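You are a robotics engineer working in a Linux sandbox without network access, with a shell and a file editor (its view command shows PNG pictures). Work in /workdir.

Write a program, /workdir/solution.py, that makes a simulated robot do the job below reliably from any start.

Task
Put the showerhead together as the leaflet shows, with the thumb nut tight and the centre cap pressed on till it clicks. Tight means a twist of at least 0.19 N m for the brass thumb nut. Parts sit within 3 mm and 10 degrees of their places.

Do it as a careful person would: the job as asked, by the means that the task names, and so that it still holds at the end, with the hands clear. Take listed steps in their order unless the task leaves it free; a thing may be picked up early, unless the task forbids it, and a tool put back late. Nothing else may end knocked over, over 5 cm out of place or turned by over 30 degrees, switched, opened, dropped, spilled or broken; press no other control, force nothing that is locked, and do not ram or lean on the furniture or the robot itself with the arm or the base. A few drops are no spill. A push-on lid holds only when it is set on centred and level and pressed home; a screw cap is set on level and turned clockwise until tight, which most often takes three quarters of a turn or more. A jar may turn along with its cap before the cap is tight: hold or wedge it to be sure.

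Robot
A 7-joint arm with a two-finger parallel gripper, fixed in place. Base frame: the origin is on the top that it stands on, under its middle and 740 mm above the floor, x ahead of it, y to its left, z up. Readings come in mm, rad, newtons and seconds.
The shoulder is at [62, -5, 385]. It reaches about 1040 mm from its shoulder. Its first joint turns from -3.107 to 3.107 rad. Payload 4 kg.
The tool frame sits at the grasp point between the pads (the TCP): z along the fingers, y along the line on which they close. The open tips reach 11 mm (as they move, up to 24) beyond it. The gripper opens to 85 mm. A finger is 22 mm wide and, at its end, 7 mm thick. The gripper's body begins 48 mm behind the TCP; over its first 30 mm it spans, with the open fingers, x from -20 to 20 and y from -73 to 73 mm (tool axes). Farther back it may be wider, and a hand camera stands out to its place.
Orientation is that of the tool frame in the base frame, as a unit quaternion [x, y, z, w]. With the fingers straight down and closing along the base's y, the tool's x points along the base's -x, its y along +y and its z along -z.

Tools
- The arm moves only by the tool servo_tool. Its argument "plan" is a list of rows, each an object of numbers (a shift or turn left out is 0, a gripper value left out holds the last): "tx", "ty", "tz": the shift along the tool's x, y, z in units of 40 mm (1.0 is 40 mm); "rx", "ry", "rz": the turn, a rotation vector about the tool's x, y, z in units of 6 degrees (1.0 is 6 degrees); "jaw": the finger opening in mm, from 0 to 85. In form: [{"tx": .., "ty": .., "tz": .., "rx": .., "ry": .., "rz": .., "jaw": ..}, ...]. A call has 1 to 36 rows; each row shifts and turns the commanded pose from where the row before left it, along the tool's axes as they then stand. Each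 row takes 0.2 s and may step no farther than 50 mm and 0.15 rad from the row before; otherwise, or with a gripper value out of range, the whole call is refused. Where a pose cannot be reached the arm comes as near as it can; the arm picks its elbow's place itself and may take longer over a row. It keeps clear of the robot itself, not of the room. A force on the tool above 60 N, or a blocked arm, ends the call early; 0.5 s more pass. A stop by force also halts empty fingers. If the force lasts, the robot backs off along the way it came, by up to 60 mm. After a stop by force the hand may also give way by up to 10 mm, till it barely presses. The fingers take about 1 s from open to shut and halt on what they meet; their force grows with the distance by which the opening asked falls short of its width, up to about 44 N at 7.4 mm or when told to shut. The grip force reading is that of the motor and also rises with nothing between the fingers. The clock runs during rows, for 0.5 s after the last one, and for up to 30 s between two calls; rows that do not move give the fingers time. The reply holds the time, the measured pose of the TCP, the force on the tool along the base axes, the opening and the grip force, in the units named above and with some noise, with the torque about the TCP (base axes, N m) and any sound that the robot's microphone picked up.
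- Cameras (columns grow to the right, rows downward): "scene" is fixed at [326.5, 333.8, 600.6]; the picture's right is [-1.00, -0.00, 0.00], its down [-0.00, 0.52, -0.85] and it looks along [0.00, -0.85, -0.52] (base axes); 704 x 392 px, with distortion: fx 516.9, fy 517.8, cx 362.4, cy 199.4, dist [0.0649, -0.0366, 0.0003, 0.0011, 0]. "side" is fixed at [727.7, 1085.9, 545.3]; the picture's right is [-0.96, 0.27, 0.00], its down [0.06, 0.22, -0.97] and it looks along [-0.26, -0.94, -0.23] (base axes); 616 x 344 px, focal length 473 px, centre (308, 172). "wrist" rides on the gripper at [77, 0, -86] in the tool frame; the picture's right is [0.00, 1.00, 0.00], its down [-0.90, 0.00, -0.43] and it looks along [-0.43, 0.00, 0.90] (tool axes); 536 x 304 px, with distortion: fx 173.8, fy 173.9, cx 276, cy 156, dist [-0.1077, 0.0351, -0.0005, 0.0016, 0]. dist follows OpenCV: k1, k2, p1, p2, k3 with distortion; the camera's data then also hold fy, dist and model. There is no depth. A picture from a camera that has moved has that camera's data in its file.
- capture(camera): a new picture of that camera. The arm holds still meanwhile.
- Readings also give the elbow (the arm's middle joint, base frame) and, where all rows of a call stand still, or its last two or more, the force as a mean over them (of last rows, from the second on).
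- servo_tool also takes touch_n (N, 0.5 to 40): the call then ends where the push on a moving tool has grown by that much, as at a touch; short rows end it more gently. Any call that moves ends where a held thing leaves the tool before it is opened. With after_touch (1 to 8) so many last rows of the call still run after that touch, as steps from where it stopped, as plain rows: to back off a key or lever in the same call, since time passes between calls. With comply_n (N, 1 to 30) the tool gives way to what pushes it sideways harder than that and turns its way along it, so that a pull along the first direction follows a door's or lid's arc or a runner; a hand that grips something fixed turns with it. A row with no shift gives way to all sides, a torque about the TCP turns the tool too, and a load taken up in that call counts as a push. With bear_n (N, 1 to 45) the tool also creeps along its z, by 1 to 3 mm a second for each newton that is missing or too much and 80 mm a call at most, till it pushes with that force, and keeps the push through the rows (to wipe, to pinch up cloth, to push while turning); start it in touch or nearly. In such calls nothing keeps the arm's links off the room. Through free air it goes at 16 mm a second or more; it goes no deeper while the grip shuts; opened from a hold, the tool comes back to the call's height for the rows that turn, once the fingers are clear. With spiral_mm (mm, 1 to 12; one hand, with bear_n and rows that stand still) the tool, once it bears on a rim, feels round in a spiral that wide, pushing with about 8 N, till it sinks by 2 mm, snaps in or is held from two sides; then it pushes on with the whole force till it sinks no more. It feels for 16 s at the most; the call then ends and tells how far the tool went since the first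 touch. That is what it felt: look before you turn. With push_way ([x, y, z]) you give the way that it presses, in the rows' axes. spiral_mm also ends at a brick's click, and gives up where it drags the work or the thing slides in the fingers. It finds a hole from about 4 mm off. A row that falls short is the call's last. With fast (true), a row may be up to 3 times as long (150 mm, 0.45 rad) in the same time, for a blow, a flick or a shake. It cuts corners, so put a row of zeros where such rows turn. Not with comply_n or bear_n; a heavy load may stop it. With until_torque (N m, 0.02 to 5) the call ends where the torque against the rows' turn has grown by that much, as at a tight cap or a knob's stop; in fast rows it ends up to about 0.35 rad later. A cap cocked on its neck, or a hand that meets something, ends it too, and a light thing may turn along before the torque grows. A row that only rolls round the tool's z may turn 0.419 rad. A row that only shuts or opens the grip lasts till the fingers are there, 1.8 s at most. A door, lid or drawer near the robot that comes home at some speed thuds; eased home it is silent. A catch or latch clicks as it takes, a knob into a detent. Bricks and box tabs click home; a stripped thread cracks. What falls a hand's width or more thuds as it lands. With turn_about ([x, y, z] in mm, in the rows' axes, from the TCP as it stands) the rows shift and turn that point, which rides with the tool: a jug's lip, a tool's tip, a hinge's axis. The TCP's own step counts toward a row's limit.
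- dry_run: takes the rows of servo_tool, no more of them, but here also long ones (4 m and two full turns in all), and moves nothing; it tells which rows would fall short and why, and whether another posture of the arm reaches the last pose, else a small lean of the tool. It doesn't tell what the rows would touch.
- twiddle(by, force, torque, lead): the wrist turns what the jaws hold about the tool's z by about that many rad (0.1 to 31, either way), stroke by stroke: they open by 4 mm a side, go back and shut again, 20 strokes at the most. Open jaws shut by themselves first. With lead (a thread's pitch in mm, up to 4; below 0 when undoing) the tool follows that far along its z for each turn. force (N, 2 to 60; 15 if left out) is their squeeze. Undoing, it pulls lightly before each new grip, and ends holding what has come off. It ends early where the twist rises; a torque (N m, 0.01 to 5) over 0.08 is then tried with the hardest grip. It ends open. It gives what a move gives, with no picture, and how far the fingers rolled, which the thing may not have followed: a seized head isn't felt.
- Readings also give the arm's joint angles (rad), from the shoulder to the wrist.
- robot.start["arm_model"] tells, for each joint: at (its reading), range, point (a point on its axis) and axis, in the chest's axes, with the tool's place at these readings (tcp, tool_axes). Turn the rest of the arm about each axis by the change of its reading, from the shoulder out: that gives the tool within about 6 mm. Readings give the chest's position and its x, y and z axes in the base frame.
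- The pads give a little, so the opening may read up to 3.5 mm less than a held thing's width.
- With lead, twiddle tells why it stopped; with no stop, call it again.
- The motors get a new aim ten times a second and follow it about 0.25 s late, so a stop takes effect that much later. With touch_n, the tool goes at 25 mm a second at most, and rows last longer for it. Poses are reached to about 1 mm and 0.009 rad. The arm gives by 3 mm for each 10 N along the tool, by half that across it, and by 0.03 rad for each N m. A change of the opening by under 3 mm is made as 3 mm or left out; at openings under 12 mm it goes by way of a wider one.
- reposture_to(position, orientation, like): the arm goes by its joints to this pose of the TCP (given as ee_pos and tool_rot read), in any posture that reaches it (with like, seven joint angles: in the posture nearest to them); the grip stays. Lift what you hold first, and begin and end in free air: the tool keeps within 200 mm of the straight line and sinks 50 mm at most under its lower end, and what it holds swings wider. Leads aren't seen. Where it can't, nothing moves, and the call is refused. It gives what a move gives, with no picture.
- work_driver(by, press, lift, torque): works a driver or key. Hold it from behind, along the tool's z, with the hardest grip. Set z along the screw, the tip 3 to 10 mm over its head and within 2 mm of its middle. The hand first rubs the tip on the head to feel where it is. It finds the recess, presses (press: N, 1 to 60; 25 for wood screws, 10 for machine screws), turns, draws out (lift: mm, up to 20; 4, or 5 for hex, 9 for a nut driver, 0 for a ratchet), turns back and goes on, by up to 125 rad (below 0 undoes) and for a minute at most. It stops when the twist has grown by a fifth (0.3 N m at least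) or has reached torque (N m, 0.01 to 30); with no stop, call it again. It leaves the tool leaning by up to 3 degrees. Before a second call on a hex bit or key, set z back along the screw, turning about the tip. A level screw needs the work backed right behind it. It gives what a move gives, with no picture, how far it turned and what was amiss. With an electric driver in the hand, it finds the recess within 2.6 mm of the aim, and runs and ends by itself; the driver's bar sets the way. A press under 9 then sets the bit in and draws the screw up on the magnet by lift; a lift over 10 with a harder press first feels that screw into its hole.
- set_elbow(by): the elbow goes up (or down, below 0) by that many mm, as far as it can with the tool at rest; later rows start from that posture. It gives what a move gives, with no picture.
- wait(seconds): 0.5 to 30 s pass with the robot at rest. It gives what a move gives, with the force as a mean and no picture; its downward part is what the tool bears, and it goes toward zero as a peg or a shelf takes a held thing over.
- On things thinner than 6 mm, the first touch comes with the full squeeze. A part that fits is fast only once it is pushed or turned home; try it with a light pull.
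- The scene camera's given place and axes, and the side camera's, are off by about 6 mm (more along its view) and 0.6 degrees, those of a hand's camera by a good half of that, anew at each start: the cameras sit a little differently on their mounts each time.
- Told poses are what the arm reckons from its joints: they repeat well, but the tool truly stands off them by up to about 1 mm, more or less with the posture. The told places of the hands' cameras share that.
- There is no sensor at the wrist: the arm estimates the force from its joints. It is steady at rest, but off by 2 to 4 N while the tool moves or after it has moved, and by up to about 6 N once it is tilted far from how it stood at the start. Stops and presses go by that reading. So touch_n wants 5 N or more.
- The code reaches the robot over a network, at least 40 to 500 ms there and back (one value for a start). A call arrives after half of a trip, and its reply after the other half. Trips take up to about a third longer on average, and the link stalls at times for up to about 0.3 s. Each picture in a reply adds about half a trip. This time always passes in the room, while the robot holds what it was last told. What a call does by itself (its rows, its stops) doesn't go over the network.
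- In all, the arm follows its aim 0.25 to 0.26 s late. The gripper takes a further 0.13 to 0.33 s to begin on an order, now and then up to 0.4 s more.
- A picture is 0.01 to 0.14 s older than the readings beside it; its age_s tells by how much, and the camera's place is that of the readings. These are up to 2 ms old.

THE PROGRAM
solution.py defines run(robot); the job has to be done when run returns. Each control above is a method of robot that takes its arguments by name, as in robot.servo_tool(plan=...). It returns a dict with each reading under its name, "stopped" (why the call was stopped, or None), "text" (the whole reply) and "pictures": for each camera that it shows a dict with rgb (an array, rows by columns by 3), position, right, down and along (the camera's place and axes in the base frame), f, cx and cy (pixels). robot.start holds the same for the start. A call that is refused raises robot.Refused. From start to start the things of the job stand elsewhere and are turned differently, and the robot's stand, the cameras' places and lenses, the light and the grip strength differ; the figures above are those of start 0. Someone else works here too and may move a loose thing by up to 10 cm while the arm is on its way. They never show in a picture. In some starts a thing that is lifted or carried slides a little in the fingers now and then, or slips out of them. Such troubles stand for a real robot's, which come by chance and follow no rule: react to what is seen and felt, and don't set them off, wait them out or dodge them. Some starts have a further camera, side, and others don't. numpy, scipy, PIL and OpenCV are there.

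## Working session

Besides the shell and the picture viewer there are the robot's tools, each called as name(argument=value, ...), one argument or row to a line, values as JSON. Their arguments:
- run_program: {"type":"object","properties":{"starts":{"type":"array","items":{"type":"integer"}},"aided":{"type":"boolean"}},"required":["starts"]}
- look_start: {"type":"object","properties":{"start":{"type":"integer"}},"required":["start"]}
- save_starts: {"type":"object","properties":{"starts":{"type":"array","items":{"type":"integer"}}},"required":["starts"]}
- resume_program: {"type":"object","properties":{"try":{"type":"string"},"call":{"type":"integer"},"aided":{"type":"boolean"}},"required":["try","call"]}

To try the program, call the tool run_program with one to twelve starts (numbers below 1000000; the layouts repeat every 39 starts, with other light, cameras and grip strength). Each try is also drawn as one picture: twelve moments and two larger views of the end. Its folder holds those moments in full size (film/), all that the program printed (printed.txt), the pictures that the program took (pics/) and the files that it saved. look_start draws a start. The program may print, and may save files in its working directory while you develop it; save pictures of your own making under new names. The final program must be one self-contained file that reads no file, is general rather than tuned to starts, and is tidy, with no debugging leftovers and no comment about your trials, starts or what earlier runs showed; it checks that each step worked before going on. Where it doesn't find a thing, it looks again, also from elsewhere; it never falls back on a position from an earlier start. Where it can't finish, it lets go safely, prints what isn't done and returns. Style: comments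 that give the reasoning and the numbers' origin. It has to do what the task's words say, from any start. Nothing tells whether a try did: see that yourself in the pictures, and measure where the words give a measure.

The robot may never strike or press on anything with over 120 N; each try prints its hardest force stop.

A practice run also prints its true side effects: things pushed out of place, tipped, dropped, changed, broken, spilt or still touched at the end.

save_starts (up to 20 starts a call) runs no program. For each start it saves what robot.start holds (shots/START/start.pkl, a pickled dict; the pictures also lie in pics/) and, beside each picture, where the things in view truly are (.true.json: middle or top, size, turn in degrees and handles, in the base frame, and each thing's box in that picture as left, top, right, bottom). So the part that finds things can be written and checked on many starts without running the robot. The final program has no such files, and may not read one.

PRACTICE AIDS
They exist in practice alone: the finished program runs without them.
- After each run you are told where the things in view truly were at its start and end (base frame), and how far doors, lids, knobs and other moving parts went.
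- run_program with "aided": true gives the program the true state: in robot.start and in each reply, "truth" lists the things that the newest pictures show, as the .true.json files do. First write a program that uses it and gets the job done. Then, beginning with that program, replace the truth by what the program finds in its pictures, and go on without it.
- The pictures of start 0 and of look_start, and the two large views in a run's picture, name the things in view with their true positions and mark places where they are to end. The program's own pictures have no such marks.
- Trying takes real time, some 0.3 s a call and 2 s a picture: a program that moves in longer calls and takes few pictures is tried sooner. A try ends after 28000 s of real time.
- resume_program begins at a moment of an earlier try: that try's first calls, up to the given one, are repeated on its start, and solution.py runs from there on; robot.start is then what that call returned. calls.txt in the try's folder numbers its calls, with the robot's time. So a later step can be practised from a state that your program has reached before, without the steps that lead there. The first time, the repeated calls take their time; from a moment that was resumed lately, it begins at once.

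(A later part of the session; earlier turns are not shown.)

```bash
cd /workdir; cat src/p3_fit.py src/p3b_models.py
```

```text
# An outline in a thing's own frame: points, the way along it, the way out of the thing, and a mix of red, green and
# blue that is higher inside than outside (None: any change of colour will do).
Outline = namedtuple("Outline", "points along outward mix")
LIGHT = np.array([1.0, 1.0, 1.0]) / 3
YELLOW = np.array([0.5, 0.5, -1.0])


def circle(centre, radius, mix, count=48, hole=False):
    angles = (np.arange(count) + 0.5) * 2 * math.pi / count
    out = np.stack([np.cos(angles), np.sin(angles), np.zeros(count)], -1)
    return Outline(np.asarray(centre, float) + radius * out, np.cross(UP, out), -out if hole else out, mix)


def line(start, end, outward, mix, count):
    start, end = np.asarray(start, float), np.asarray(end, float)
    along = (end - start) / np.linalg.norm(end - start)
    return Outline(np.linspace(start, end, count), np.tile(along, (count, 1)), np.tile(outward, (count, 1)), mix)


def only(outline, keep):
    return Outline(outline.points[keep], outline.along[keep], outline.outward[keep], outline.mix)


def flanks(radius, low, high, eye, mix, count):
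    """The two lines at which an upright cylinder on the axis is seen edge-on."""
    distance = math.hypot(eye[0], eye[1])
    if distance < 3 * radius:
        return []
    ways = [heading(math.atan2(eye[1], eye[0]) + side * math.acos(radius / distance)) for side in (-1, 1)]
    return [line(radius * way + low * UP, radius * way + high * UP, way, mix, count) for way in ways]


def find_edges(view, outline, origin, axes, reach):
    """Search across the outline, up to reach pixels each way, for the steepest drop of its colour mix.

    Returns which points have one, the pixel found and the direction across the outline."""
    points = origin + outline.points @ axes.T
    pixels = view.project(points)
    along = view.project(points + 0.2 * outline.along @ axes.T) - pixels
    across = along[:, ::-1] * [1, -1] / (np.linalg.norm(along, axis=1, keepdims=True) + 1e-9)
    out = view.project(points + 0.2 * outline.outward @ axes.T) - pixels
    across *= np.where((across * out).sum(1, keepdims=True) < 0, -1, 1)
    steps = np.arange(-reach - 2, reach + 2.01, 0.25)
    grid = pixels[:, None] + steps[None, :, None] * across[:, None]
    taps = np.arange(-8, 9) * 0.25
    slope = -taps * np.exp(-taps ** 2 / (2 * 0.7 ** 2))
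    drop = cv2.filter2D(view.sample(view.rgb, grid), -1, (slope / slope[:8].sum())[None])[:, 8:-8]
    drop = np.sqrt((drop ** 2).mean(-1)) if outline.mix is None else drop @ outline.mix
    peak = np.argmax(drop * (1 - 0.4 * (steps[8:-8] / reach) ** 2), axis=1)
    rows = np.arange(len(peak))
    # Climb from the weighted peak to the plain one, so that the weighting does not hold the outline back.
    for _ in range(3):
        near = np.clip(peak[:, None] + [-1, 0, 1], 0, drop.shape[1] - 1)
        peak = near[rows, np.argmax(drop[rows[:, None], near], axis=1)]
    inner = np.clip(peak, 1, drop.shape[1] - 2)
    before, top, after = (drop[rows, inner + k] for k in (-1, 0, 1))
    offset = steps[8 + inner] + 0.125 * (before - after) / np.minimum(before - 2 * top + after, -1e-6)
    found = pixels + offset[:, None] * across
    # 3 grey levels is above the grain of the cameras.
    good = (peak == inner) & (top > 3) & (top > 0.25 * np.percentile(top, 75))
    visible = view.shows(pixels - 2 * across) & view.shows(pixels + 2 * across)
    return visible, visible & good & view.shows(found), found, across


Fit = namedtuple("Fit", "values share error")


def fit_outlines(views, outlines_for, place, start, spread, reaches):
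    """Move a model until its outlines lie on the edges in the views.

    place(values) gives the model's origin and axes; outlines_for(eye) gives its outlines as seen from there.
    spread says how far each value may stray from its start. Returns the values, the share of the outlines' visible
    points that lie within 0.7 pixels of an edge, and their typical miss in pixels."""
    start, spread = np.array(start, float), np.array(spread, float)
    values, share, error = start.copy(), 0.0, 9.0
    for reach in reaches:
        origin, axes = place(values)
        matches, visible_count = [], 0
        for view in views:
            parts = []
            for outline in outlines_for((view.position - origin) @ axes):
                if len(outline.points):
                    visible, good, found, across = find_edges(view, outline, origin, axes, reach)
                    visible_count += visible.sum()
                    parts.append((outline.points[good], found[good], across[good]))
            if parts:
                matches.append((view, *map(np.vstack, zip(*parts))))
        count = sum(len(match[1]) for match in matches)
        if count < 8:
            return Fit(values, 0.0, 9.0)

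        def misses(scaled):
            origin, axes = place(start + scaled * spread)
            return np.concatenate([((view.project(origin + points @ axes.T) - found) * across).sum(1)
                                   for view, points, found, across in matches] + [0.3 * scaled])

        solution = least_squares(misses, (values - start) / spread, loss="cauchy", f_scale=max(0.3, reach / 5),
                                 max_nfev=25)
        values = start + solution.x * spread
        place(values)
        miss = np.abs(solution.fun[:count])
        share, error = float((miss < 0.7).sum() / visible_count), float(np.median(miss))
    return Fit(values, share, error)


# The body in its own frame (origin on the table under the post, x along the handle), from a fit to many pictures.
SOCKET = np.array([15.7, 0.0, 39.0])
POST_TOP = 88.0


def in_body(points, stack=42.0):
    """Which points lie in head, post, handle, clamp or cradle, or in the parts stacked on the head to that height."""
    x, y, z = points[..., 0], np.abs(points[..., 1]), points[..., 2]
    r = np.hypot(x, y)
    return (((r < 37) & (z < 38)) | ((r < 28) & (z < stack)) | ((r < 8.2) & (z < 54)) | ((r < 7) & (z < 74))
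            | ((r < 4.5) & (z < 90)) | ((x > 20) & (x < 235) & (y < 15) & (z < 38))
            | ((x > 125) & (x < 165) & (y < 23) & (z < 42)) | ((np.abs(x - 73) < 117) & (y < 39.5) & (z < 6)))


def behind_body(points, eye):
    rays = points[:, None] + np.linspace(0.02, 0.7, 70)[None, :, None] * (eye - points[:, None])
    return in_body(rays).any(1)


def off_body(points):
    """How far points are, seen from above, from the cradle and from the handle's end that juts out beyond it."""
    x, y = points[..., 0], np.abs(points[..., 1])
    return np.minimum(np.maximum(np.abs(x - 73) - 117.5, y - 39.7), np.maximum(np.abs(x - 200) - 45, y - 15))


def cradle_outlines(eye):
    """The cradle's plate, 235 x 79.4 x 6 mm. Where the eye sees a side of it, the outline is that side's foot."""
    outlines = []
    for start, end, out, count in (((-42, 39.7), (187, 39.7), (0, 1), 50), ((-42, -39.7), (187, -39.7), (0, -1), 50),
                                   ((-44.7, -37), (-44.7, 37), (-1, 0), 20), ((190.4, -37), (190.4, 37), (1, 0), 14)):
        z = 0.0 if (eye[:2] - start) @ out > 0 else 6.1
        outlines.append(line((*start, z), (*end, z), (*out, 0), -LIGHT, count))
    return [only(outline, ~behind_body(outline.points, eye)) for outline in outlines]


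def body_outlines(eye):
    """The cradle, its four screws, the limiter's socket and the post."""
    rounds = [circle((x, y, 9.6), 3.9, LIGHT, 12) for x in (-36, 180) for y in (-30.9, 30.9)]
    rounds.append(circle(SOCKET, 6.6, -LIGHT, 32))
    outlines = [only(outline, ~behind_body(outline.points, eye)) for outline in rounds]
    tip, distance = circle((0, 0, POST_TOP), 3.0, YELLOW, 24), math.hypot(eye[0], eye[1])
    outlines.append(only(tip, (tip.outward[:, :2] @ eye[:2] < -0.3 * distance) & (distance > 30)))
    return outlines + flanks(7.8, 42, 50, eye, YELLOW, 8) + cradle_outlines(eye)


def upright(values):
    return np.array([values[0], values[1], 0.0]), turn(UP * values[2])


# For each colour, the mix that sets it off best from table, rack and cradle.
MIXES = {"green": np.array([-1.0, 1.0, 0.0]), "orange": np.array([1.0, -1.0, 0.0]), "brass": YELLOW,
         "blue": np.array([-1.0, 0.0, 1.0]), "white": np.array([-0.4, 0.0, 1.0]), "black": -LIGHT,
         "chrome": np.array([-0.5, 0.0, 1.0])}
BORES = {LIMITER: 1.75, CHAMBER: 6.4, NUT: 4.0}
HOLLOWS = {CHAMBER: (22.5, 27.2), CAP: (2.0, 8.5)}


def wall(radius, height, eye, mix, hole=False):
    """Where a round wall ends in the picture: at its top rim where the wall is hidden, else at its foot."""
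    top, foot = (circle((0, 0, z), radius, mix, int(24 + 2 * radius), hole) for z in (height, 0))
    faces_eye = ((eye - top.points) * top.outward).sum(1) > 0
    return [only(top, ~faces_eye), only(foot, faces_eye)]


def silhouette(part, eye):
    mix = MIXES[part.colour]
    outlines = wall(part.radius, part.height, eye, mix)
    if part.height > 6:
        outlines += flanks(part.radius, 2, part.height - 2, eye, mix, int(part.height / 3))
    return outlines + (wall(25.0, part.height, eye, mix, hole=True) if part is SEAL else [])


def sharp_outlines(part, eye):
    """The edges that shadows and reflections shift least. The plate mirrors light and dark things alike, and the sides
    of the dull-coloured parts fade into their own shadows, so that only their top rims and bores can be trusted."""
    if part in (SEAL, ROTOR, MAT):
        return silhouette(part, eye)
    if part is PLATE:
        return wall(part.radius, part.height, eye, None)
    outlines = [circle((0, 0, part.height), part.radius, None, int(24 + 2 * part.radius))]
    return outlines + ([circle((0, 0, part.height), BORES[part], LIGHT, 24, hole=True)] if part in BORES else [])


def fit_part(view, part, foot, spread=(5, 5, 0.01)):
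    """The middle of a level part's foot: roughly by its colour, unless glare spoils that, then by its sharp edges."""
    def place(values):
        return values, np.eye(3)

    rough = fit_outlines([view], lambda eye: silhouette(part, eye), place, foot, spread, (5, 3)).values
    return max((fit_outlines([view], lambda eye: sharp_outlines(part, eye), place, start, spread, (2.5, 1.5))
                for start in (rough, foot)), key=lambda fit: fit.share - fit.error)


def lying_outlines(part, eye):
    """A part on its side, seen from above: its flanks, and the upper arcs of its two ends."""
    mix, outlines = MIXES[part.colour], []
    for z, way in ((0.0, -UP), (part.height, UP)):
        end = circle((0, 0, z), part.radius, mix)
        upper = end.outward[:, :2] @ eye[:2] > 0.6 * np.linalg.norm(eye[:2])
        outlines.append(only(end._replace(outward=np.tile(way, (len(upper), 1))), upper))
    return outlines + flanks(part.radius, 1.5, part.height - 1.5, eye, mix, int(part.height / 2))


def fit_lying(view, part, point):
    """Middle (x, y) and heading of the axis of a part on its side; the moments of its colour give the first guess."""
    def place(values):
        axes = turn(UP * values[2]) @ turn([0.0, math.pi / 2, 0.0])
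        return at_height(values, part.radius) - part.height / 2 * axes[:, 2], axes

    plan = Plan(view, point, part.radius + 12, part.radius, 1.0)
    middle, way, _ = blob_of(plan, plan.of(part.colour))
    start = [*middle[:2], way if part is LIMITER else way + math.pi / 2]
    return fit_outlines([view], lambda eye: lying_outlines(part, eye), place, start, [5, 5, 0.3], (4, 3, 2))


def quarter_heading(view, part, foot):
    """Heading (mod 90 degrees) of the mat's four nozzle groups or the plate's four windows, and how clear it is.

    They face the flats of the square hole. Their heading is the phase of the fourth harmonic on a ring."""
    angles = np.radians(np.arange(0, 360, 2.0))
    ways = np.stack([np.cos(angles), np.sin(angles), 0 * angles], -1)
    radii, z = (np.arange(17.0, 25.1), 7.0) if part is MAT else (np.arange(18.0, 23.1), 3.0)
    pixels = view.project(foot + radii[:, None, None] * ways + z * UP)
    values = view.sample(view.rgb, pixels) @ (-LIGHT if part is MAT else -MIXES["chrome"])
    seen = view.shows(pixels).all(0)
    if seen.sum() < 60:
        return 0.0, 0.0
    waves = [f(k * angles[seen]) for k in (4, 1) for f in (np.cos, np.sin)] + [np.ones(seen.sum())]
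    profile = values.mean(0)[seen]
    weights = np.linalg.lstsq(np.array(waves).T, profile, rcond=None)[0]
    rest = profile - np.array(waves[2:]).T @ weights[2:]
    return math.atan2(weights[1], weights[0]) / 4, math.hypot(*weights[:2]) / (math.sqrt(2) * rest.std() + 1e-6)


def upside_down(view, part, foot):
    """Chamber and cap are cups: with the open side up, they are darker inside than on the rim. The mat then shows no
    nozzles. The other parts look the same both ways."""
    if part not in HOLLOWS:
        return part is MAT and quarter_heading(view, part, foot)[1] < 0.6
    inside, rim = (view.sample(view.rgb, view.project(circle(foot + part.height * UP, radius, LIGHT).points)).mean()
                   for radius in HOLLOWS[part])
    return inside < 0.8 * rim


def lie_of(view, part, point):
    """The middle of a part seen from straight above, and the way that its top points: None if it lies askew, and
    either way along its axis if it lies on its side."""
    plan = Plan(view, point, part.radius + 12, 0.0, 1.5)
    on_rack = plan.of("oak").mean() - 0.15
    fit = max((fit_part(view, part, at_height(point, z), (10, 10, 0.01)) for z in {0.0, part.rest}),
              key=lambda fit: fit.share - fit.error + on_rack * (fit.values[2] > 5))
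    # Much of the plate's rim may mirror the wood around it.
    if fit.share > (0.45 if part is PLATE else 0.6):
        if upside_down(view, part, fit.values):
            # The mat then stands on its nozzles, which are 5 mm long.
            return fit.values + (part.height / 2 + 5 * (part is MAT)) * UP, -UP
        return fit.values + part.height / 2 * UP, UP
    fit = fit_lying(view, part, point)
    if fit.share > 0.7:
        return at_height(fit.values, part.radius), heading(fit.values[2])
    return at_height(point, part.height / 2), None


def novelty(before, after, middle):
    """A map, and on it how surely something has appeared between two pictures from the same pose. The rise of 15 grey
    levels keeps the grain of dark places down; shadows and shifts by a pixel stay under the threshold."""
    plans = [Plan(view, middle, 290, 25.0, 1.5) for view in (before, after)]
    old, new = (np.log(View.sample(cv2.GaussianBlur(plan.view.rgb, (0, 0), 0.7), plan.pixels) + 15) for plan in plans)
    seen = plans[0].seen * plans[1].seen > 0.99
    new -= np.median((new - old)[seen], axis=0)
    change = np.maximum(new - cv2.dilate(old, np.ones((3, 3))), cv2.erode(old, np.ones((3, 3))) - new).max(-1)
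    return plans[1], ramp(change, 0.12, 0.24) * seen * (1 - plans[1].of("table"))


def blob_of(plan, image):
    """Middle of a blob on a map, heading of its long axis, and how much longer than wide it is (0 to 1)."""
    blob = cv2.moments(np.float32(image) + 1e-9)
    middle = plan.points[0, 0] + plan.cell * np.array([blob["m10"], blob["m01"], 0.0]) / blob["m00"]
    stretch = complex(blob["mu20"] - blob["mu02"], 2 * blob["mu11"]) / (blob["mu20"] + blob["mu02"])
    return middle, math.atan2(stretch.imag, stretch.real) / 2, abs(stretch)
```

```bash
cd /workdir; cat src/p4_arm.py src/p5_plan.py
```

```text
# A hand pose: the TCP, the heading of the camera's side of the hand, and how far the fingers lean towards it.
# The lean turns about the line on which the fingers close, so the pads stay upright and a held part level.
Pose = namedtuple("Pose", "point yaw lean")
SHOULDER = np.array([60.0, 0.0, 385.0])
STILL = [{"tx": 0.0}]
# The wrist camera's told place and axes (right, down, along) in the tool's frame.
CAMERA = np.array([77.0, 0.0, -86.0])
CAMERA_AXES = np.array([[0.0, 1.0, 0.0], [-0.9024, 0.0, -0.4311], [-0.4311, 0.0, 0.9024]]).T


def tool_axes(yaw, lean):
    return turn(UP * yaw) @ np.diag([1.0, -1.0, -1.0]) @ turn([0.0, lean, 0.0])


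def azimuth(point):
    return math.atan2(point[1] - ARM_AXIS[1], point[0] - ARM_AXIS[0])


def raised(pose, by):
    return pose._replace(point=pose.point + by * UP)


def wrist_of(pose):
    return pose.point - 310 * (math.sin(pose.lean) * heading(pose.yaw) - math.cos(pose.lean) * UP)


def wrist_turn(pose):
    """About what the last joint reads at this pose: 0 with the camera on the far side of the hand."""
    return wrap(pose.yaw - azimuth(wrist_of(pose)))


def reachable(pose):
    """The wrist can be 243 to 735 mm from the shoulder and turn 175 degrees each way; near those ends it is clumsy.
    So it is when stretched straight, as by a hand that leans far outwards."""
    if pose.lean > rad(45) and math.cos(pose.yaw - azimuth(pose.point)) > 0.5:
        return False
    return 275 < np.linalg.norm(wrist_of(pose) - SHOULDER) < 718 and abs(wrist_turn(pose)) < rad(140)


class Arm:
    """Moves the hand between poses and keeps track of the commanded pose, the aim, from which all rows count.

    The TCP's readings and the wrist camera's told place differ by a steady shift of about a millimetre, which is more
    than the play of the parts on the post. That skew is averaged over the pictures and added to the readings."""

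    def __init__(self, robot):
        self.robot = robot
        self.mount, self.skew, self.reports, self.tints = np.zeros(6), np.zeros(3), "", defaultdict(list)
        self.read(robot.start)
        self.take_aim()

    def read(self, reply):
        self.reply, self.joints = reply, reply["joint angles"]
        self.point = np.array(reply["ee_pos"], float) + self.skew
        self.axes = Rotation.from_quat(reply["tool_rot"]).as_matrix()
        self.opening = float(reply["gripper_width"])
        self.reports += reply["text"]

    def reported(self, *words):
        """Whether a reply since the last grip has told of one of these."""
        return any(word in self.reports for word in words)

    def take_aim(self):
        """After a stop the arm is commanded to be where it stands."""
        yaw = math.atan2(self.axes[0, 1], -self.axes[1, 1])
        self.aim, self.aim_axes = Pose(self.point, yaw, math.asin(self.axes[:, 2] @ heading(yaw))), self.axes

    def shift_aim(self, by):
        self.aim = self.aim._replace(point=self.aim.point + by)

    def route(self, goal, step):
        """Poses in a straight line to the goal. The yaw goes the way round that keeps the last joint off its ends."""
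        start = self.aim
        swing = wrap(azimuth(wrist_of(goal)) - azimuth(wrist_of(start)))
        spin = wrap(goal.yaw - start.yaw)
        if abs(spin - swing) > rad(20):
            spin = wrap(self.joints[6] + spin - swing) - self.joints[6] + swing
        angle = math.hypot(spin, goal.lean - start.lean)
        count = max(1, math.ceil(max(np.linalg.norm(goal.point - start.point) / step, angle / 0.13)))
        return [Pose(start.point + share * (goal.point - start.point), start.yaw + share * spin,
                     start.lean + share * (goal.lean - start.lean)) for share in np.arange(1, count + 1) / count]

    def rows(self, goal, step):
        rows, point, axes = [], self.aim.point, self.aim_axes
        for pose in self.route(goal, step):
            next_axes = tool_axes(pose.yaw, pose.lean)
            shift = axes.T @ (pose.point - point) / 40
            twist = Rotation.from_matrix(axes.T @ next_axes).as_rotvec() / rad(6)
            rows.append(dict(zip(("tx", "ty", "tz", "rx", "ry", "rz"), map(float, [*shift, *twist]))))
            point, axes = pose.point, next_axes
        return rows

    def servo(self, rows, **options):
        """Run the rows; True if they ran to their end."""
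        for first in range(0, len(rows), 36):
            self.read(self.robot.servo_tool(plan=rows[first:first + 36], **options))
            if self.reply["stopped"]:
                self.take_aim()
                return False
        return True

    def go(self, goal, step=40.0, jaw=None, **options):
        rows = self.rows(goal, step)
        if jaw is not None:
            rows[0]["jaw"] = float(jaw)
        if not self.servo(rows, **options):
            return False
        self.aim, self.aim_axes = goal, tool_axes(goal.yaw, goal.lean)
        return True

    def move(self, goal, step=40.0, jaw=None):
        """A move through free air. Where it ends tells where the aim truly is: a small miss is half due to chance, a
        large one means that the aim was lost track of, and the move is made again. Where it cannot be finished, the arm
        goes back, so as not to be left at the end of a joint."""
        start = self.aim
        for _ in range(3):
            if not self.go(goal, step, jaw):
                raise Miss(f"the arm was stopped ({self.reply['stopped']})")
            askew = Rotation.from_matrix(self.axes.T @ self.aim_axes).magnitude()
            if np.linalg.norm(self.point - goal.point) < 2.5 and askew < 0.02:
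                self.shift_aim((self.point - goal.point) / 2)
                return
            self.servo(STILL * 2)
            self.take_aim()
        self.go(start, step)
        self.take_aim()
        raise Miss("the arm does not reach its pose")

    def rise(self, z):
        if self.aim.point[2] < z - 5:
            self.move(self.aim._replace(point=at_height(self.aim.point, z)), step=30)

    def travel(self, goal, z, jaw=None, step=40.0):
        """Up to height z if lower, across to above the goal, and to the goal."""
        self.rise(z)
        if goal.point[2] < z - 5:
            self.move(goal._replace(point=at_height(goal.point, z)), step, jaw)
        self.move(goal, step, jaw)

    def sink(self, goal, push=8.0, step=4.0):
        """Down to a pose below the hand (True), or until the push has grown by so many newtons (False)."""
        start = self.aim
        if self.go(goal, step, touch_n=push):
            return True
        if "touch" in self.reply["stopped"] or "as was asked" in self.reply["stopped"]:
            # A touch leaves the aim on its line, which is known better than the readings of a hand that is held up.
            share = np.clip((start.point[2] - self.point[2]) / (start.point[2] - goal.point[2]), 0, 1)
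            self.aim = goal._replace(point=start.point + share * (goal.point - start.point))
            self.aim_axes = tool_axes(goal.yaw, goal.lean)
        return False

    def roll(self, angle, step=0.4, **options):
        """Turn about the tool's axis, clockwise from above."""
        count = max(1, math.ceil(abs(angle) / step - 1e-6))
        if not self.servo([{"rz": angle / count / rad(6)}] * count, **options):
            return False
        self.aim = self.aim._replace(yaw=self.aim.yaw - angle)
        self.aim_axes = self.aim_axes @ turn(UP * angle)
        return True

    def set_jaw(self, opening):
        self.servo([{"jaw": float(opening)}] + STILL * 2)

    def unfold(self):
        """Bent over backwards, or with its upper arm twisted, the arm runs into the ends of its joints. It is then put
        in the plain posture, with the elbow up, at a height where even a dip of 50 mm clears the leaflet."""
        if self.joints[1] > 0 and 0.9 < abs(self.joints[2]) < 1.4:
            with suppress(self.robot.Refused):
                self.read(self.robot.set_elbow(by=200.0))
            self.take_aim()
        if self.joints[1] < 0 or abs(self.joints[2]) > 1.4:
            self.rise(360.0)
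            yaw = azimuth(self.point)
            with suppress(self.robot.Refused):
                self.read(self.robot.reposture_to(
                    position=(ARM_AXIS + 450 * heading(yaw) + 360 * UP).tolist(),
                    orientation=Rotation.from_matrix(tool_axes(yaw, 0.0)).as_quat().tolist(),
                    like=[yaw, 0.4, 0.0, 1.55, 0.0, 1.2, 0.0]))
            self.take_aim()

    def look(self, camera="wrist"):
        return self.view_of(self.robot.capture(camera=camera)["pictures"][camera], camera)

    def view_of(self, picture, camera):
        view, tints = View(picture), self.tints[camera]
        if camera == "wrist":
            axes = view.told_axes @ CAMERA_AXES.T
            view.tool = (view.told_position - axes @ CAMERA, axes)
            view.remount(self.mount)
            view.mask_hand(self.opening)
            change = (view.tool[0] - self.point) / (len(tints) + 1)
            self.skew, self.point = self.skew + change, self.point + change
            self.shift_aim(change)
            view.pose = self.aim
        # A camera keeps its colour cast, and a close picture may show little of the table.
        tints.append(table_tint(view))
        view.tint = np.median(tints, axis=0) if len(tints) > 2 else tints[-1]
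        view.classes = colour_classes(view)
        return view


# TCP heights. At HIGH the hand clears everything on the table (the leaflet is 265 mm tall), at LOW the showerhead.
HIGH, LOW = 310.0, 150.0
LEANS = np.radians([0, 4, -4, 8, -8, 12, -12, 16, -16, 20, -20, 24, -24, 28, 32, 36, 40])
YAWS = np.radians(np.arange(0, 360, 5))
# A quarter turn apart: at these leans the camera, and the box opposite to it, stay some 15 mm above the table.
TIPPING = (rad(-38), rad(52))
# The mat does not stand on its edge: it is turned 8 degrees further, so that it falls over onto its back.
FLIPPING = (rad(52), rad(-46))
# The seal gives way to any grip from outside, but holds on to fingers that are spread inside it.
SEAL_GRIP, SEAL_FREE = 38.0, 24.0

# A part in the hand: its foot in the tool's frame, the hand's lean that keeps it level, the opening read, and how the
# part's square hole stands to the hand's yaw.
Hold = namedtuple("Hold", "part foot lean width quarter")


def hand_points(pose, opening):
    """Points on the outside of finger tips, links, camera, the box opposite to it and the wrist."""
    half, tip = opening / 2, tip_reach(opening)
    points = np.vstack([box_corners((-13, 0, 13), (-half - 10, -half - 4, half + 4, half + 10), (tip - 3, tip - 14)),
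                        box_corners((-16, 0, 16), (-half - 20, half + 20), (tip - 24,)),
                        box_corners((-22, 0, 22), (-half - 34, half + 34), (tip - 45,)),
                        box_corners((60, 80, 100), (-22, 0, 22), (-66,)),
                        box_corners((-60,), (-25, 0, 25), (-60,)),
                        box_corners((-40, 40), (-40, 40), (-130, -220, -310))])
    return pose.point + points @ tool_axes(pose.yaw, pose.lean).T


class Room:
    """A map of the table, from all pictures so far.

    Where none has shown ground over a wide area, something tall may stand: the leaflet, or a wall behind the
    table. Where the newest shows bare table, a part can be set down."""
    CELL, HALF = 5.0, 1150.0

    def __init__(self):
        self.bare = self.ground = self.depths = self.points = None

    def add(self, view):
        plan = Plan(view, np.zeros(2), self.HALF, 0.0, self.CELL)
        if self.points is None:
            self.points, self.bare, self.ground = plan.points, np.zeros_like(plan.seen), np.zeros_like(plan.seen)
        # A slanting view is left out: there a camera's small turn on its mount shifts the map by centimetres.
        seen = (plan.seen > 0.99) & (view.position[2] > 0.45 * np.linalg.norm(plan.points - view.position, axis=-1))
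        self.bare[seen] = cv2.medianBlur(plan.of("table"), 3)[seen]
        ground = cv2.morphologyEx((plan.of("ground") > 0.8) * np.float32(seen), cv2.MORPH_OPEN, np.ones((7, 7)))
        self.ground = np.maximum(self.ground, ground)
        # The robot's own foot is no obstacle, since the arm keeps clear of it by itself.
        unknown = np.uint8((self.ground == 0) & (np.linalg.norm(self.points - ARM_AXIS, axis=-1) > 230))
        # Tall is what holds a circle of 160 mm, as the leaflet does and the cradle does not, and its corners.
        tall = unknown * (self.inside(self.inside(unknown) < 80) < 110)
        self.depths = self.inside(tall) - self.inside(1 - tall)

    def inside(self, region):
        return self.CELL * cv2.distanceTransform(np.uint8(region), cv2.DIST_L2, 5)

    def at(self, layer, points):
        cells = np.clip(np.round((points[..., :2] + self.HALF) / self.CELL).astype(int), 0, len(layer) - 1)
        return layer[cells[..., 1], cells[..., 0]]

    def depth(self, points):
        """How far points lie within the outline of something tall; below zero, how far from it."""
        return self.at(self.depths, points)

    def intrusion(self, pose, opening=85.0):
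        """How far the hand reaches into that outline, with a margin of 15 mm."""
        points = hand_points(pose, opening)
        return float(np.max(self.depth(points[points[:, 2] < 285]) + 15, initial=0.0))

    def lets_tip(self, part, place, yaw):
        """Whether the hand can lean both ways over a part at this place. Its camera then comes down 135 mm ahead."""
        poses = [Pose(at_height(place, 40.0), yaw, lean) for lean in TIPPING]
        x, y = np.meshgrid(np.arange(-150, 151, 5.0), np.arange(-part.radius - 35, part.radius + 36, 5.0))
        strip = np.stack([x, y, 0 * x], -1)[np.hypot(x, y) > part.radius + 20]
        return (all(reachable(pose) and not self.intrusion(pose, free_opening(part)) for pose in poses)
                and self.at(self.bare, place + strip @ turn(UP * yaw).T).min() > 0.3)

    def spare_place(self, hold, near):
        """A roomy place on bare table, 330 to 650 mm from the arm's axis, and a yaw at which the held part can be set
        down there: if possible, one at which it could then be tipped, even if it lies 10 degrees off."""
        score = np.minimum(self.inside(self.bare > 0.5), 100) - 0.1 * np.linalg.norm(self.points - near, axis=-1)
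        score -= 1000 * (np.abs(np.linalg.norm(self.points - ARM_AXIS, axis=-1) - 490) > 160)
        score, points = score[::6, ::6].ravel(), self.points[::6, ::6].reshape(-1, 3)
        options = [(points[k], azimuth(points[k]) + rad(side * degrees)) for k in np.argsort(-score)[:300]
                   if score[k] > score.max() - 90 for degrees in (85, 100, 70, 115, 130, 0) for side in (1, -1)]
        for offs in ((0, -10, 10), (0,), ()):
            for place, yaw in options:
                if (all(self.lets_tip(hold.part, place, yaw + rad(off)) for off in offs)
                        and all(reachable(carrying(hold, place + z * UP, yaw)) for z in (0, 120))):
                    return place, yaw
        return options[0]

    def lookouts(self, near):
        """Places within reach from which to search the table, well clear of any wall, nearest first."""
        reach = np.linalg.norm(self.points - ARM_AXIS, axis=-1)
        left, places = self.points[(self.depths < -130) & (reach > 300) & (reach < 720)], []
        while len(left):
            places.append(left[np.argmin(np.linalg.norm(left - near, axis=1))])
            left = left[np.linalg.norm(left - places[-1], axis=1) > 230]
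        return places


def viewpoints(target, z, slants):
    """For each yaw, the pose at height z from which the camera looks at the target as steeply as it can, with the line
    of sight between these two angles to the tool's axis. The picture ends at 16 degrees; the fingers begin at -35."""
    for yaw in azimuth(target) + np.radians([0, 30, -30, 60, -60, 90, -90, 120, -120]):
        for lean in LEANS:
            camera = tool_axes(yaw, lean) @ CAMERA
            sight = np.clip(0.0, lean + rad(slants[0]), lean + rad(slants[1]))
            ahead = camera @ heading(yaw) + (z + camera[2] - target[2]) * math.tan(sight)
            pose = Pose(at_height(target - ahead * heading(yaw), z), yaw, lean)
            if reachable(pose):
                yield pose
                break


def tips_at(point, yaw, lean, opening):
    """The pose that puts the point midway between the finger tips."""
    return Pose(point - tip_reach(opening) * tool_axes(yaw, lean)[:, 2], yaw, lean)


def grip_pose(part, foot, yaw, lean):
    """A leaning finger ends in a slanting edge, 22 mm long. Its low corner has to clear the table, so a part that lies
    there is taken nearer to that corner. The limiter is taken 3.5 mm further from it than the edge's middle, since its
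    socket is too near the post for a finger on that side."""
    slope, half = abs(math.tan(lean)), 11 * math.cos(lean)
    if part is LIMITER:
        lowest, span = part.depth, half + 3.5
    else:
        lowest = 0.8 - foot[2]
        span = float(np.clip((part.depth + 1 - lowest) / max(slope, 1e-6), 5.0, half))
    depth = max(part.depth, lowest + span * slope) + (half - span) * slope
    tips = foot + (half - span) * (1 if lean > 0 else -1) * heading(yaw) + depth * UP
    return tips_at(tips, yaw, lean, SEAL_GRIP if part is SEAL else 2 * part.radius)


def grips(part, foot, yaws=YAWS):
    """For each yaw, the grip that leans least."""
    for yaw in yaws:
        for lean in LEANS:
            pose = grip_pose(part, foot, yaw, lean)
            if reachable(pose) and reachable(raised(pose, 60)):
                yield pose
                break


def tipping_grip(part, middle, yaw, leans, after):
    """The grip from which the hand can lean over and set the part down with its middle at the height after.

    At either lean, the low corner of the finger tips just clears the table."""
    ups = np.array([tool_axes(0.0, lean)[2, ::2] for lean in leans])
    x, z = np.linalg.solve(ups, np.array([middle[2], after]) - 0.8 - 11 * np.abs(ups[:, 0]))
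    return tips_at(middle - tool_axes(yaw, leans[0]) @ [x, 0.0, z], yaw, leans[0], 2 * part.radius)


def crowding(views, part, foot):
    """A function of the hand's pose at this part: how many of its low points may be inside something. A point is free
    if some view shows table, rack or the part itself behind it."""
    rims = np.vstack([circle(foot + z * UP, part.radius + 2, LIGHT).points for z in (0.0, part.height)])
    outlines = [cv2.convexHull(np.round(view.project(rims)).astype(np.int32)) for view in views]
    grounds = [cv2.fillConvexPoly(view.classes["ground"].copy(), outline, 1.0) for view, outline in zip(views, outlines)]

    def crowded(pose):
        points = hand_points(pose, free_opening(part))
        points = points[points[:, 2] < 125]
        free = np.max([view.sample(ground, view.project(points)) for view, ground in zip(views, grounds)], axis=0)
        return float((1 - free).sum())

    return crowded


def carrying(hold, foot, yaw):
    """The pose that brings the held part's foot to this point."""
    return Pose(foot - tool_axes(yaw, hold.lean) @ hold.foot, yaw, hold.lean)


def free_opening(part):
    return SEAL_FREE if part is SEAL else 2 * part.radius + 13
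```

```bash
cd /workdir; cat dev/trace.py dev/x_drop.py dev/b.sh dev/S.sh dev/e.sh dev/s.py; ls runs | tail -30
```

```text
# ---------------- development tracing
import pickle, traceback, functools
np.set_printoptions(precision=2, suppress=True, linewidth=220)
LOG = open('log.txt', 'w')
DEPTH = [0]
SHOTS = []
CTX = {'part': None, 'stack': [], 'job': None}
def log(*a):
    print(' ' * DEPTH[0] + ' '.join(str(x) for x in a), file=LOG); LOG.flush()
def brief(x):
    if isinstance(x, Part): return x.name
    if isinstance(x, View): return 'view'
    if isinstance(x, Pose): return f'P({x.point},{math.degrees(wrap(x.yaw)):.0f},{math.degrees(x.lean):.0f})'
    if isinstance(x, Fit): return f'Fit({x.values},{x.share:.2f},{x.error:.2f})'
    if isinstance(x, (list, tuple)): return '[' + ','.join(brief(y) for y in x[:6]) + ']'
    if isinstance(x, (float, np.floating)): return f'{x:.2f}'
    if callable(x): return 'fn'
    return str(x)
def traced(f, name, args=True):
    @functools.wraps(f)
    def g(*a, **k):
        shown = [x for x in a if not isinstance(x, (Job, Arm))]
        if name == 'fit': CTX['part'] = a[1]
        if isinstance(a[0], Job): CTX['job'] = a[0]
        if args: log('>', name, *map(brief, shown), k or '')
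        DEPTH[0] += 1; CTX['stack'].append(name)
        try:
            r = f(*a, **k)
        except Exception as e:
            DEPTH[0] -= 1; CTX['stack'].pop(); log('! ', name, repr(e)); raise
        DEPTH[0] -= 1; CTX['stack'].pop()
        if r is not None: log('<', name, brief(r))
        return r
    return g
for n, f in list(vars(Job).items()):
    if callable(f) and n not in ('__init__', 'guesses', 'on_body', 'approach', 'seat_of', 'look_at', 'holding', 'survey', 'look_down', 'travel'):
        setattr(Job, n, traced(f, n, n not in ('spot', 'choose_grip', 'placing_yaw')))
for n in ('fit_part', 'quarter_heading'):
    globals()[n] = traced(globals()[n], n, False)
class Spy:
    def __init__(s, r): s.r = r; s.start = r.start; s.Refused = r.Refused; s.n = 0; s.last = r.start
    def __getattr__(s, name):
        def call(**k):
            l = getattr(s.r, name)(**k); s.n += 1
            if name == 'capture':
                job, part = CTX['job'], CTX['part']
                t = [x for x in l.get('truth') or [] if part and part.name in x['name']]
                pic = l['pictures'][k['camera']]
                SHOTS.append(dict(call=s.n, camera=k['camera'], part=part and part.name, stack=list(CTX['stack']), truth=l.get('truth'),
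                    pic={a: b for a, b in pic.items()}, point=job.arm.point, axes=job.arm.axes, opening=job.arm.opening, mount=job.arm.mount,
                    origin=job.origin, yaw=job.yaw, hold=job.hold and (job.hold.foot, job.hold.foot, job.hold.lean)))
                msg = ''
                if t:
                    t = t[0]; foot = np.array([*t['centre'][:2], t['foot_top_z'][0]])
                    msg = f"truth {foot} yaw {t['yaw']} tilt {t['tilt']}" + (f' inhand {(foot - job.arm.point) @ job.arm.axes - job.hold.foot} skew {job.arm.skew}' if job.hold else '')
                log(f'#{s.n} shot{len(SHOTS) - 1}', k['camera'], msg)
            elif 'ee_pos' in l:
                s.last = l; job = CTX['job']
                extra = [x for x in l['text'].split('\n') if x.split(':')[0] not in ('time', 'ee_pos', 'tool_rot', 'wrist_force', 'wrist_torque', 'gripper_width', 'gripper_force', 'joint angles', 'elbow', "joints allow a turn about the tool's z of", 'chest position', 'chest axes', 'mean force')]
                o = {a: b for a, b in k.items() if a not in ('plan', 'push_way', 'position', 'orientation', 'like')}; extra = [x.replace('; the commanded pose is now the measured one', '; c=m').replace('the force on the tool changed by as much as was asked', 'touch') for x in extra]
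                log(f"#{s.n} t{l['time']:.0f} {name[:5]}{len(k.get('plan', []))}", np.array(l['ee_pos']) + (CTX['job'].arm.skew if CTX['job'] else 0), 'F', np.array(l['wrist_force']), 'Tz', l['wrist_torque'][2], 'w', l['gripper_width'], 'g', l['gripper_force'], f"J3 {l['joint angles'][2]:.2f} J7 {l['joint angles'][6]:.2f} e{l['elbow'][2]:.0f}", o or '', extra or '', f'foot {(np.array(l["ee_pos"]) + job.arm.skew + job.arm.axes @ job.hold.foot)[2]:.1f}' if job and job.hold and 'touch_n' in k else '')
            return l
        return call
_run = run
def run(robot):
    try:
        spy = Spy(robot); _run(spy)
        if CTX['job'].origin is not None:
            job = CTX['job']; job.look_at(job.origin + 60 * UP, LOW, (-20, 3)); log('END', job.origin, job.yaw, job.arm.mount, job.arm.skew)
    except Exception:
        log(traceback.format_exc()); raise
    finally:
        pickle.dump(SHOTS, open('shots.pkl', 'wb'))


# ---------------- practice: let parts fall on purpose near the head
import random
_bring = Job.bring
DROPS = {}
def bring(self):
    part = self.hold.part
    rng = random.Random(hash((round(self.origin[0]), PARTS.index(part), DROPS.get(part, 0), SEED)))
    if DROPS.get(part, 0) >= NDROP.get(part, 0): return _bring(self)
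    DROPS[part] = DROPS.get(part, 0) + 1
    pose = carrying(self.hold, at_height(self.seat_of(part), POST_TOP + 10), self.placing_yaw())
    off = rng.uniform(*RANGE) * heading(rng.uniform(0, 6.28))
    self.travel(pose._replace(point=pose.point + off), pose.point[2], step=30)
    self.arm.set_jaw(SEAL_FREE if part is SEAL else 2 * part.radius + 6)
    log('DROP', part.name, self.on_body(self.origin + off))
    self.arm.reports += 'left the tool'
    raise Miss('dropped on purpose')
Job.bring = bring
_fit = Job.fit
def fit(self, part):
    if PARTS.index(part) > PARTS.index(LAST): raise Trouble('enough')
    _fit(self, part)
Job.fit = fit
SEED, NDROP, LAST, RANGE = 1, {SEAL: 3, MAT: 2}, MAT, (5, 35)
cd /workdir; cat src/p*.py dev/trace.py "$@" > solution.py; python3 -c "import ast;ast.parse(open('solution.py').read())"; python3 -m pyflakes solution.py 2>/dev/null
python3 /workdir/dev/s.py $1 | sed -E 's/ top[-+][01]\.[0-9]//g; s/G(-?[0-9]*) (1[3-6]|3[0-5])\.[0-9]/G\1/g; s/(flow|spray|nozzle|face|thumb|centre) //g; s/![a-z]* had fallen over!/FO/g; s/![a-z]* is not between fingers!/NB/g; s/![a-z]* sits askew in fingers!/ASK/g; s/![a-z]* is no longer where it was!/MOVED/g; s/ -?0\.[0-9]\b//g; s/( c)+ / c.. /g' | cut -c1-${2:-700}
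# usage: e.sh run from-pattern nlines width: events only
sed -n "/$2/,\$p" /workdir/runs/$1/log.txt | grep -v "< spot\|placing_yaw\|put_down \$\|> release\|> lower\|> bring\|fit_part\|close_in\|> newcomer\|quarter\|> locate\|> feel_top" | grep -v "servo[0-9]* .* e[0-9]*   *\$" | sed -E "s/ +/ /g; s/\[ /[/g; s/F \[[^]]*\] Tz [-0-9.]* //; s/ J3 .* e[0-9]+//; s/; the commanded pose now lies[^]]*//; s/\{'touch_n': ([0-9]*).0\}/T\1/; s/stopped in row/row/" | head -${3:-60} | cut -c1-${4:-150}
import sys,re,glob,os
for run in sorted(sum([glob.glob('/workdir/runs/'+a+'*') for a in sys.argv[1:]],[])):
    L=open(run+'/log.txt').read().split('\n'); print('==',os.path.basename(run),open(run+'/printed.txt').read().strip()[-150:])
    cur=None; rows=[]; stack=[]
    for l in L:
        t=l.strip()
        if l.startswith('> fit '): rows.append([t.split()[-1][:4]+':']); cur=rows[-1]; hops=0
        if cur is None:
            if t.startswith('!') or 'repos' in t: print('  ',t[:150])
            continue
        if t.startswith('< choose_grip'): m=re.search(r',(-?\d+)\)',t); cur.append('G'+(m.group(1) if m.group(1) not in('0','-0') else ''))
        elif t.startswith('< feel_top'): cur.append('top%+.1f'%float(t.split()[-1]))
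        elif t.startswith('< screw_down'): cur.append('screw'+t.split()[-1][0])
        elif t.startswith('> take_again'): cur.append('AGAIN')
        elif t.startswith('> flip') or t.startswith('> stand') or t.startswith('> nudge'): cur.append(t.split()[1].upper())
        elif t.startswith('> see_held'): stack=['s']
        elif t.startswith('#') and 'inhand' in t and stack:
            v=[float(x) for x in re.search(r'inhand \[(.*?)\]',t).group(1).split()]; tilt=re.search(r'tilt (\d+)',t).group(1)
            if max(map(abs,v[::2]))>2.6 or int(tilt)>3: cur.append('inh(%.1f,%.1f,%.1f t%s)'%(*v,tilt))
            stack=[]
        elif t.startswith('!') and re.match(r'! +(fetch|bring|lower|fit|take_again|put_down|rescue|feel_top|screw_down) ',t): cur.append('!'+re.sub(r'.*(Miss|Trouble)\(.','',t)[-52:-2].replace('the ','').replace('; commanded pose is now measured one','')+'!')
        elif t.startswith('#') and 'heard' in t: cur.append('<'+re.search(r'heard: ([a-z ]*)',t).group(1)[:14]+'>')
        elif t.startswith('#') and 'repos' in t: cur.append('REPOS')
        elif t.startswith('#') and re.search(r'shot\d+ (scene|side)',t): cur.append('c')
        if t.startswith('#') and ' foot ' in t: cur.append(t.split()[-1])
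        if t.startswith('#') and 'left the tool' in t: cur.append('LEFT'+t.split()[0])
        if t.startswith('Traceback'): cur.append('CRASH')
    print('   '+' | '.join(' '.join(r) for r in rows))
032_start37
033_start0
033_start21
033_start4
034_start1
034_start2
034_start3
034_start5
034_start6
034_start7
035_start5
036_start10
036_start11
036_start15
036_start16
036_start17
036_start18
036_start30
036_start33
036_start34
036_start36
036_start8
036_start9
037_start0
037_start21
037_start4
038_start4
039_start0
039_start21
039_start4
```

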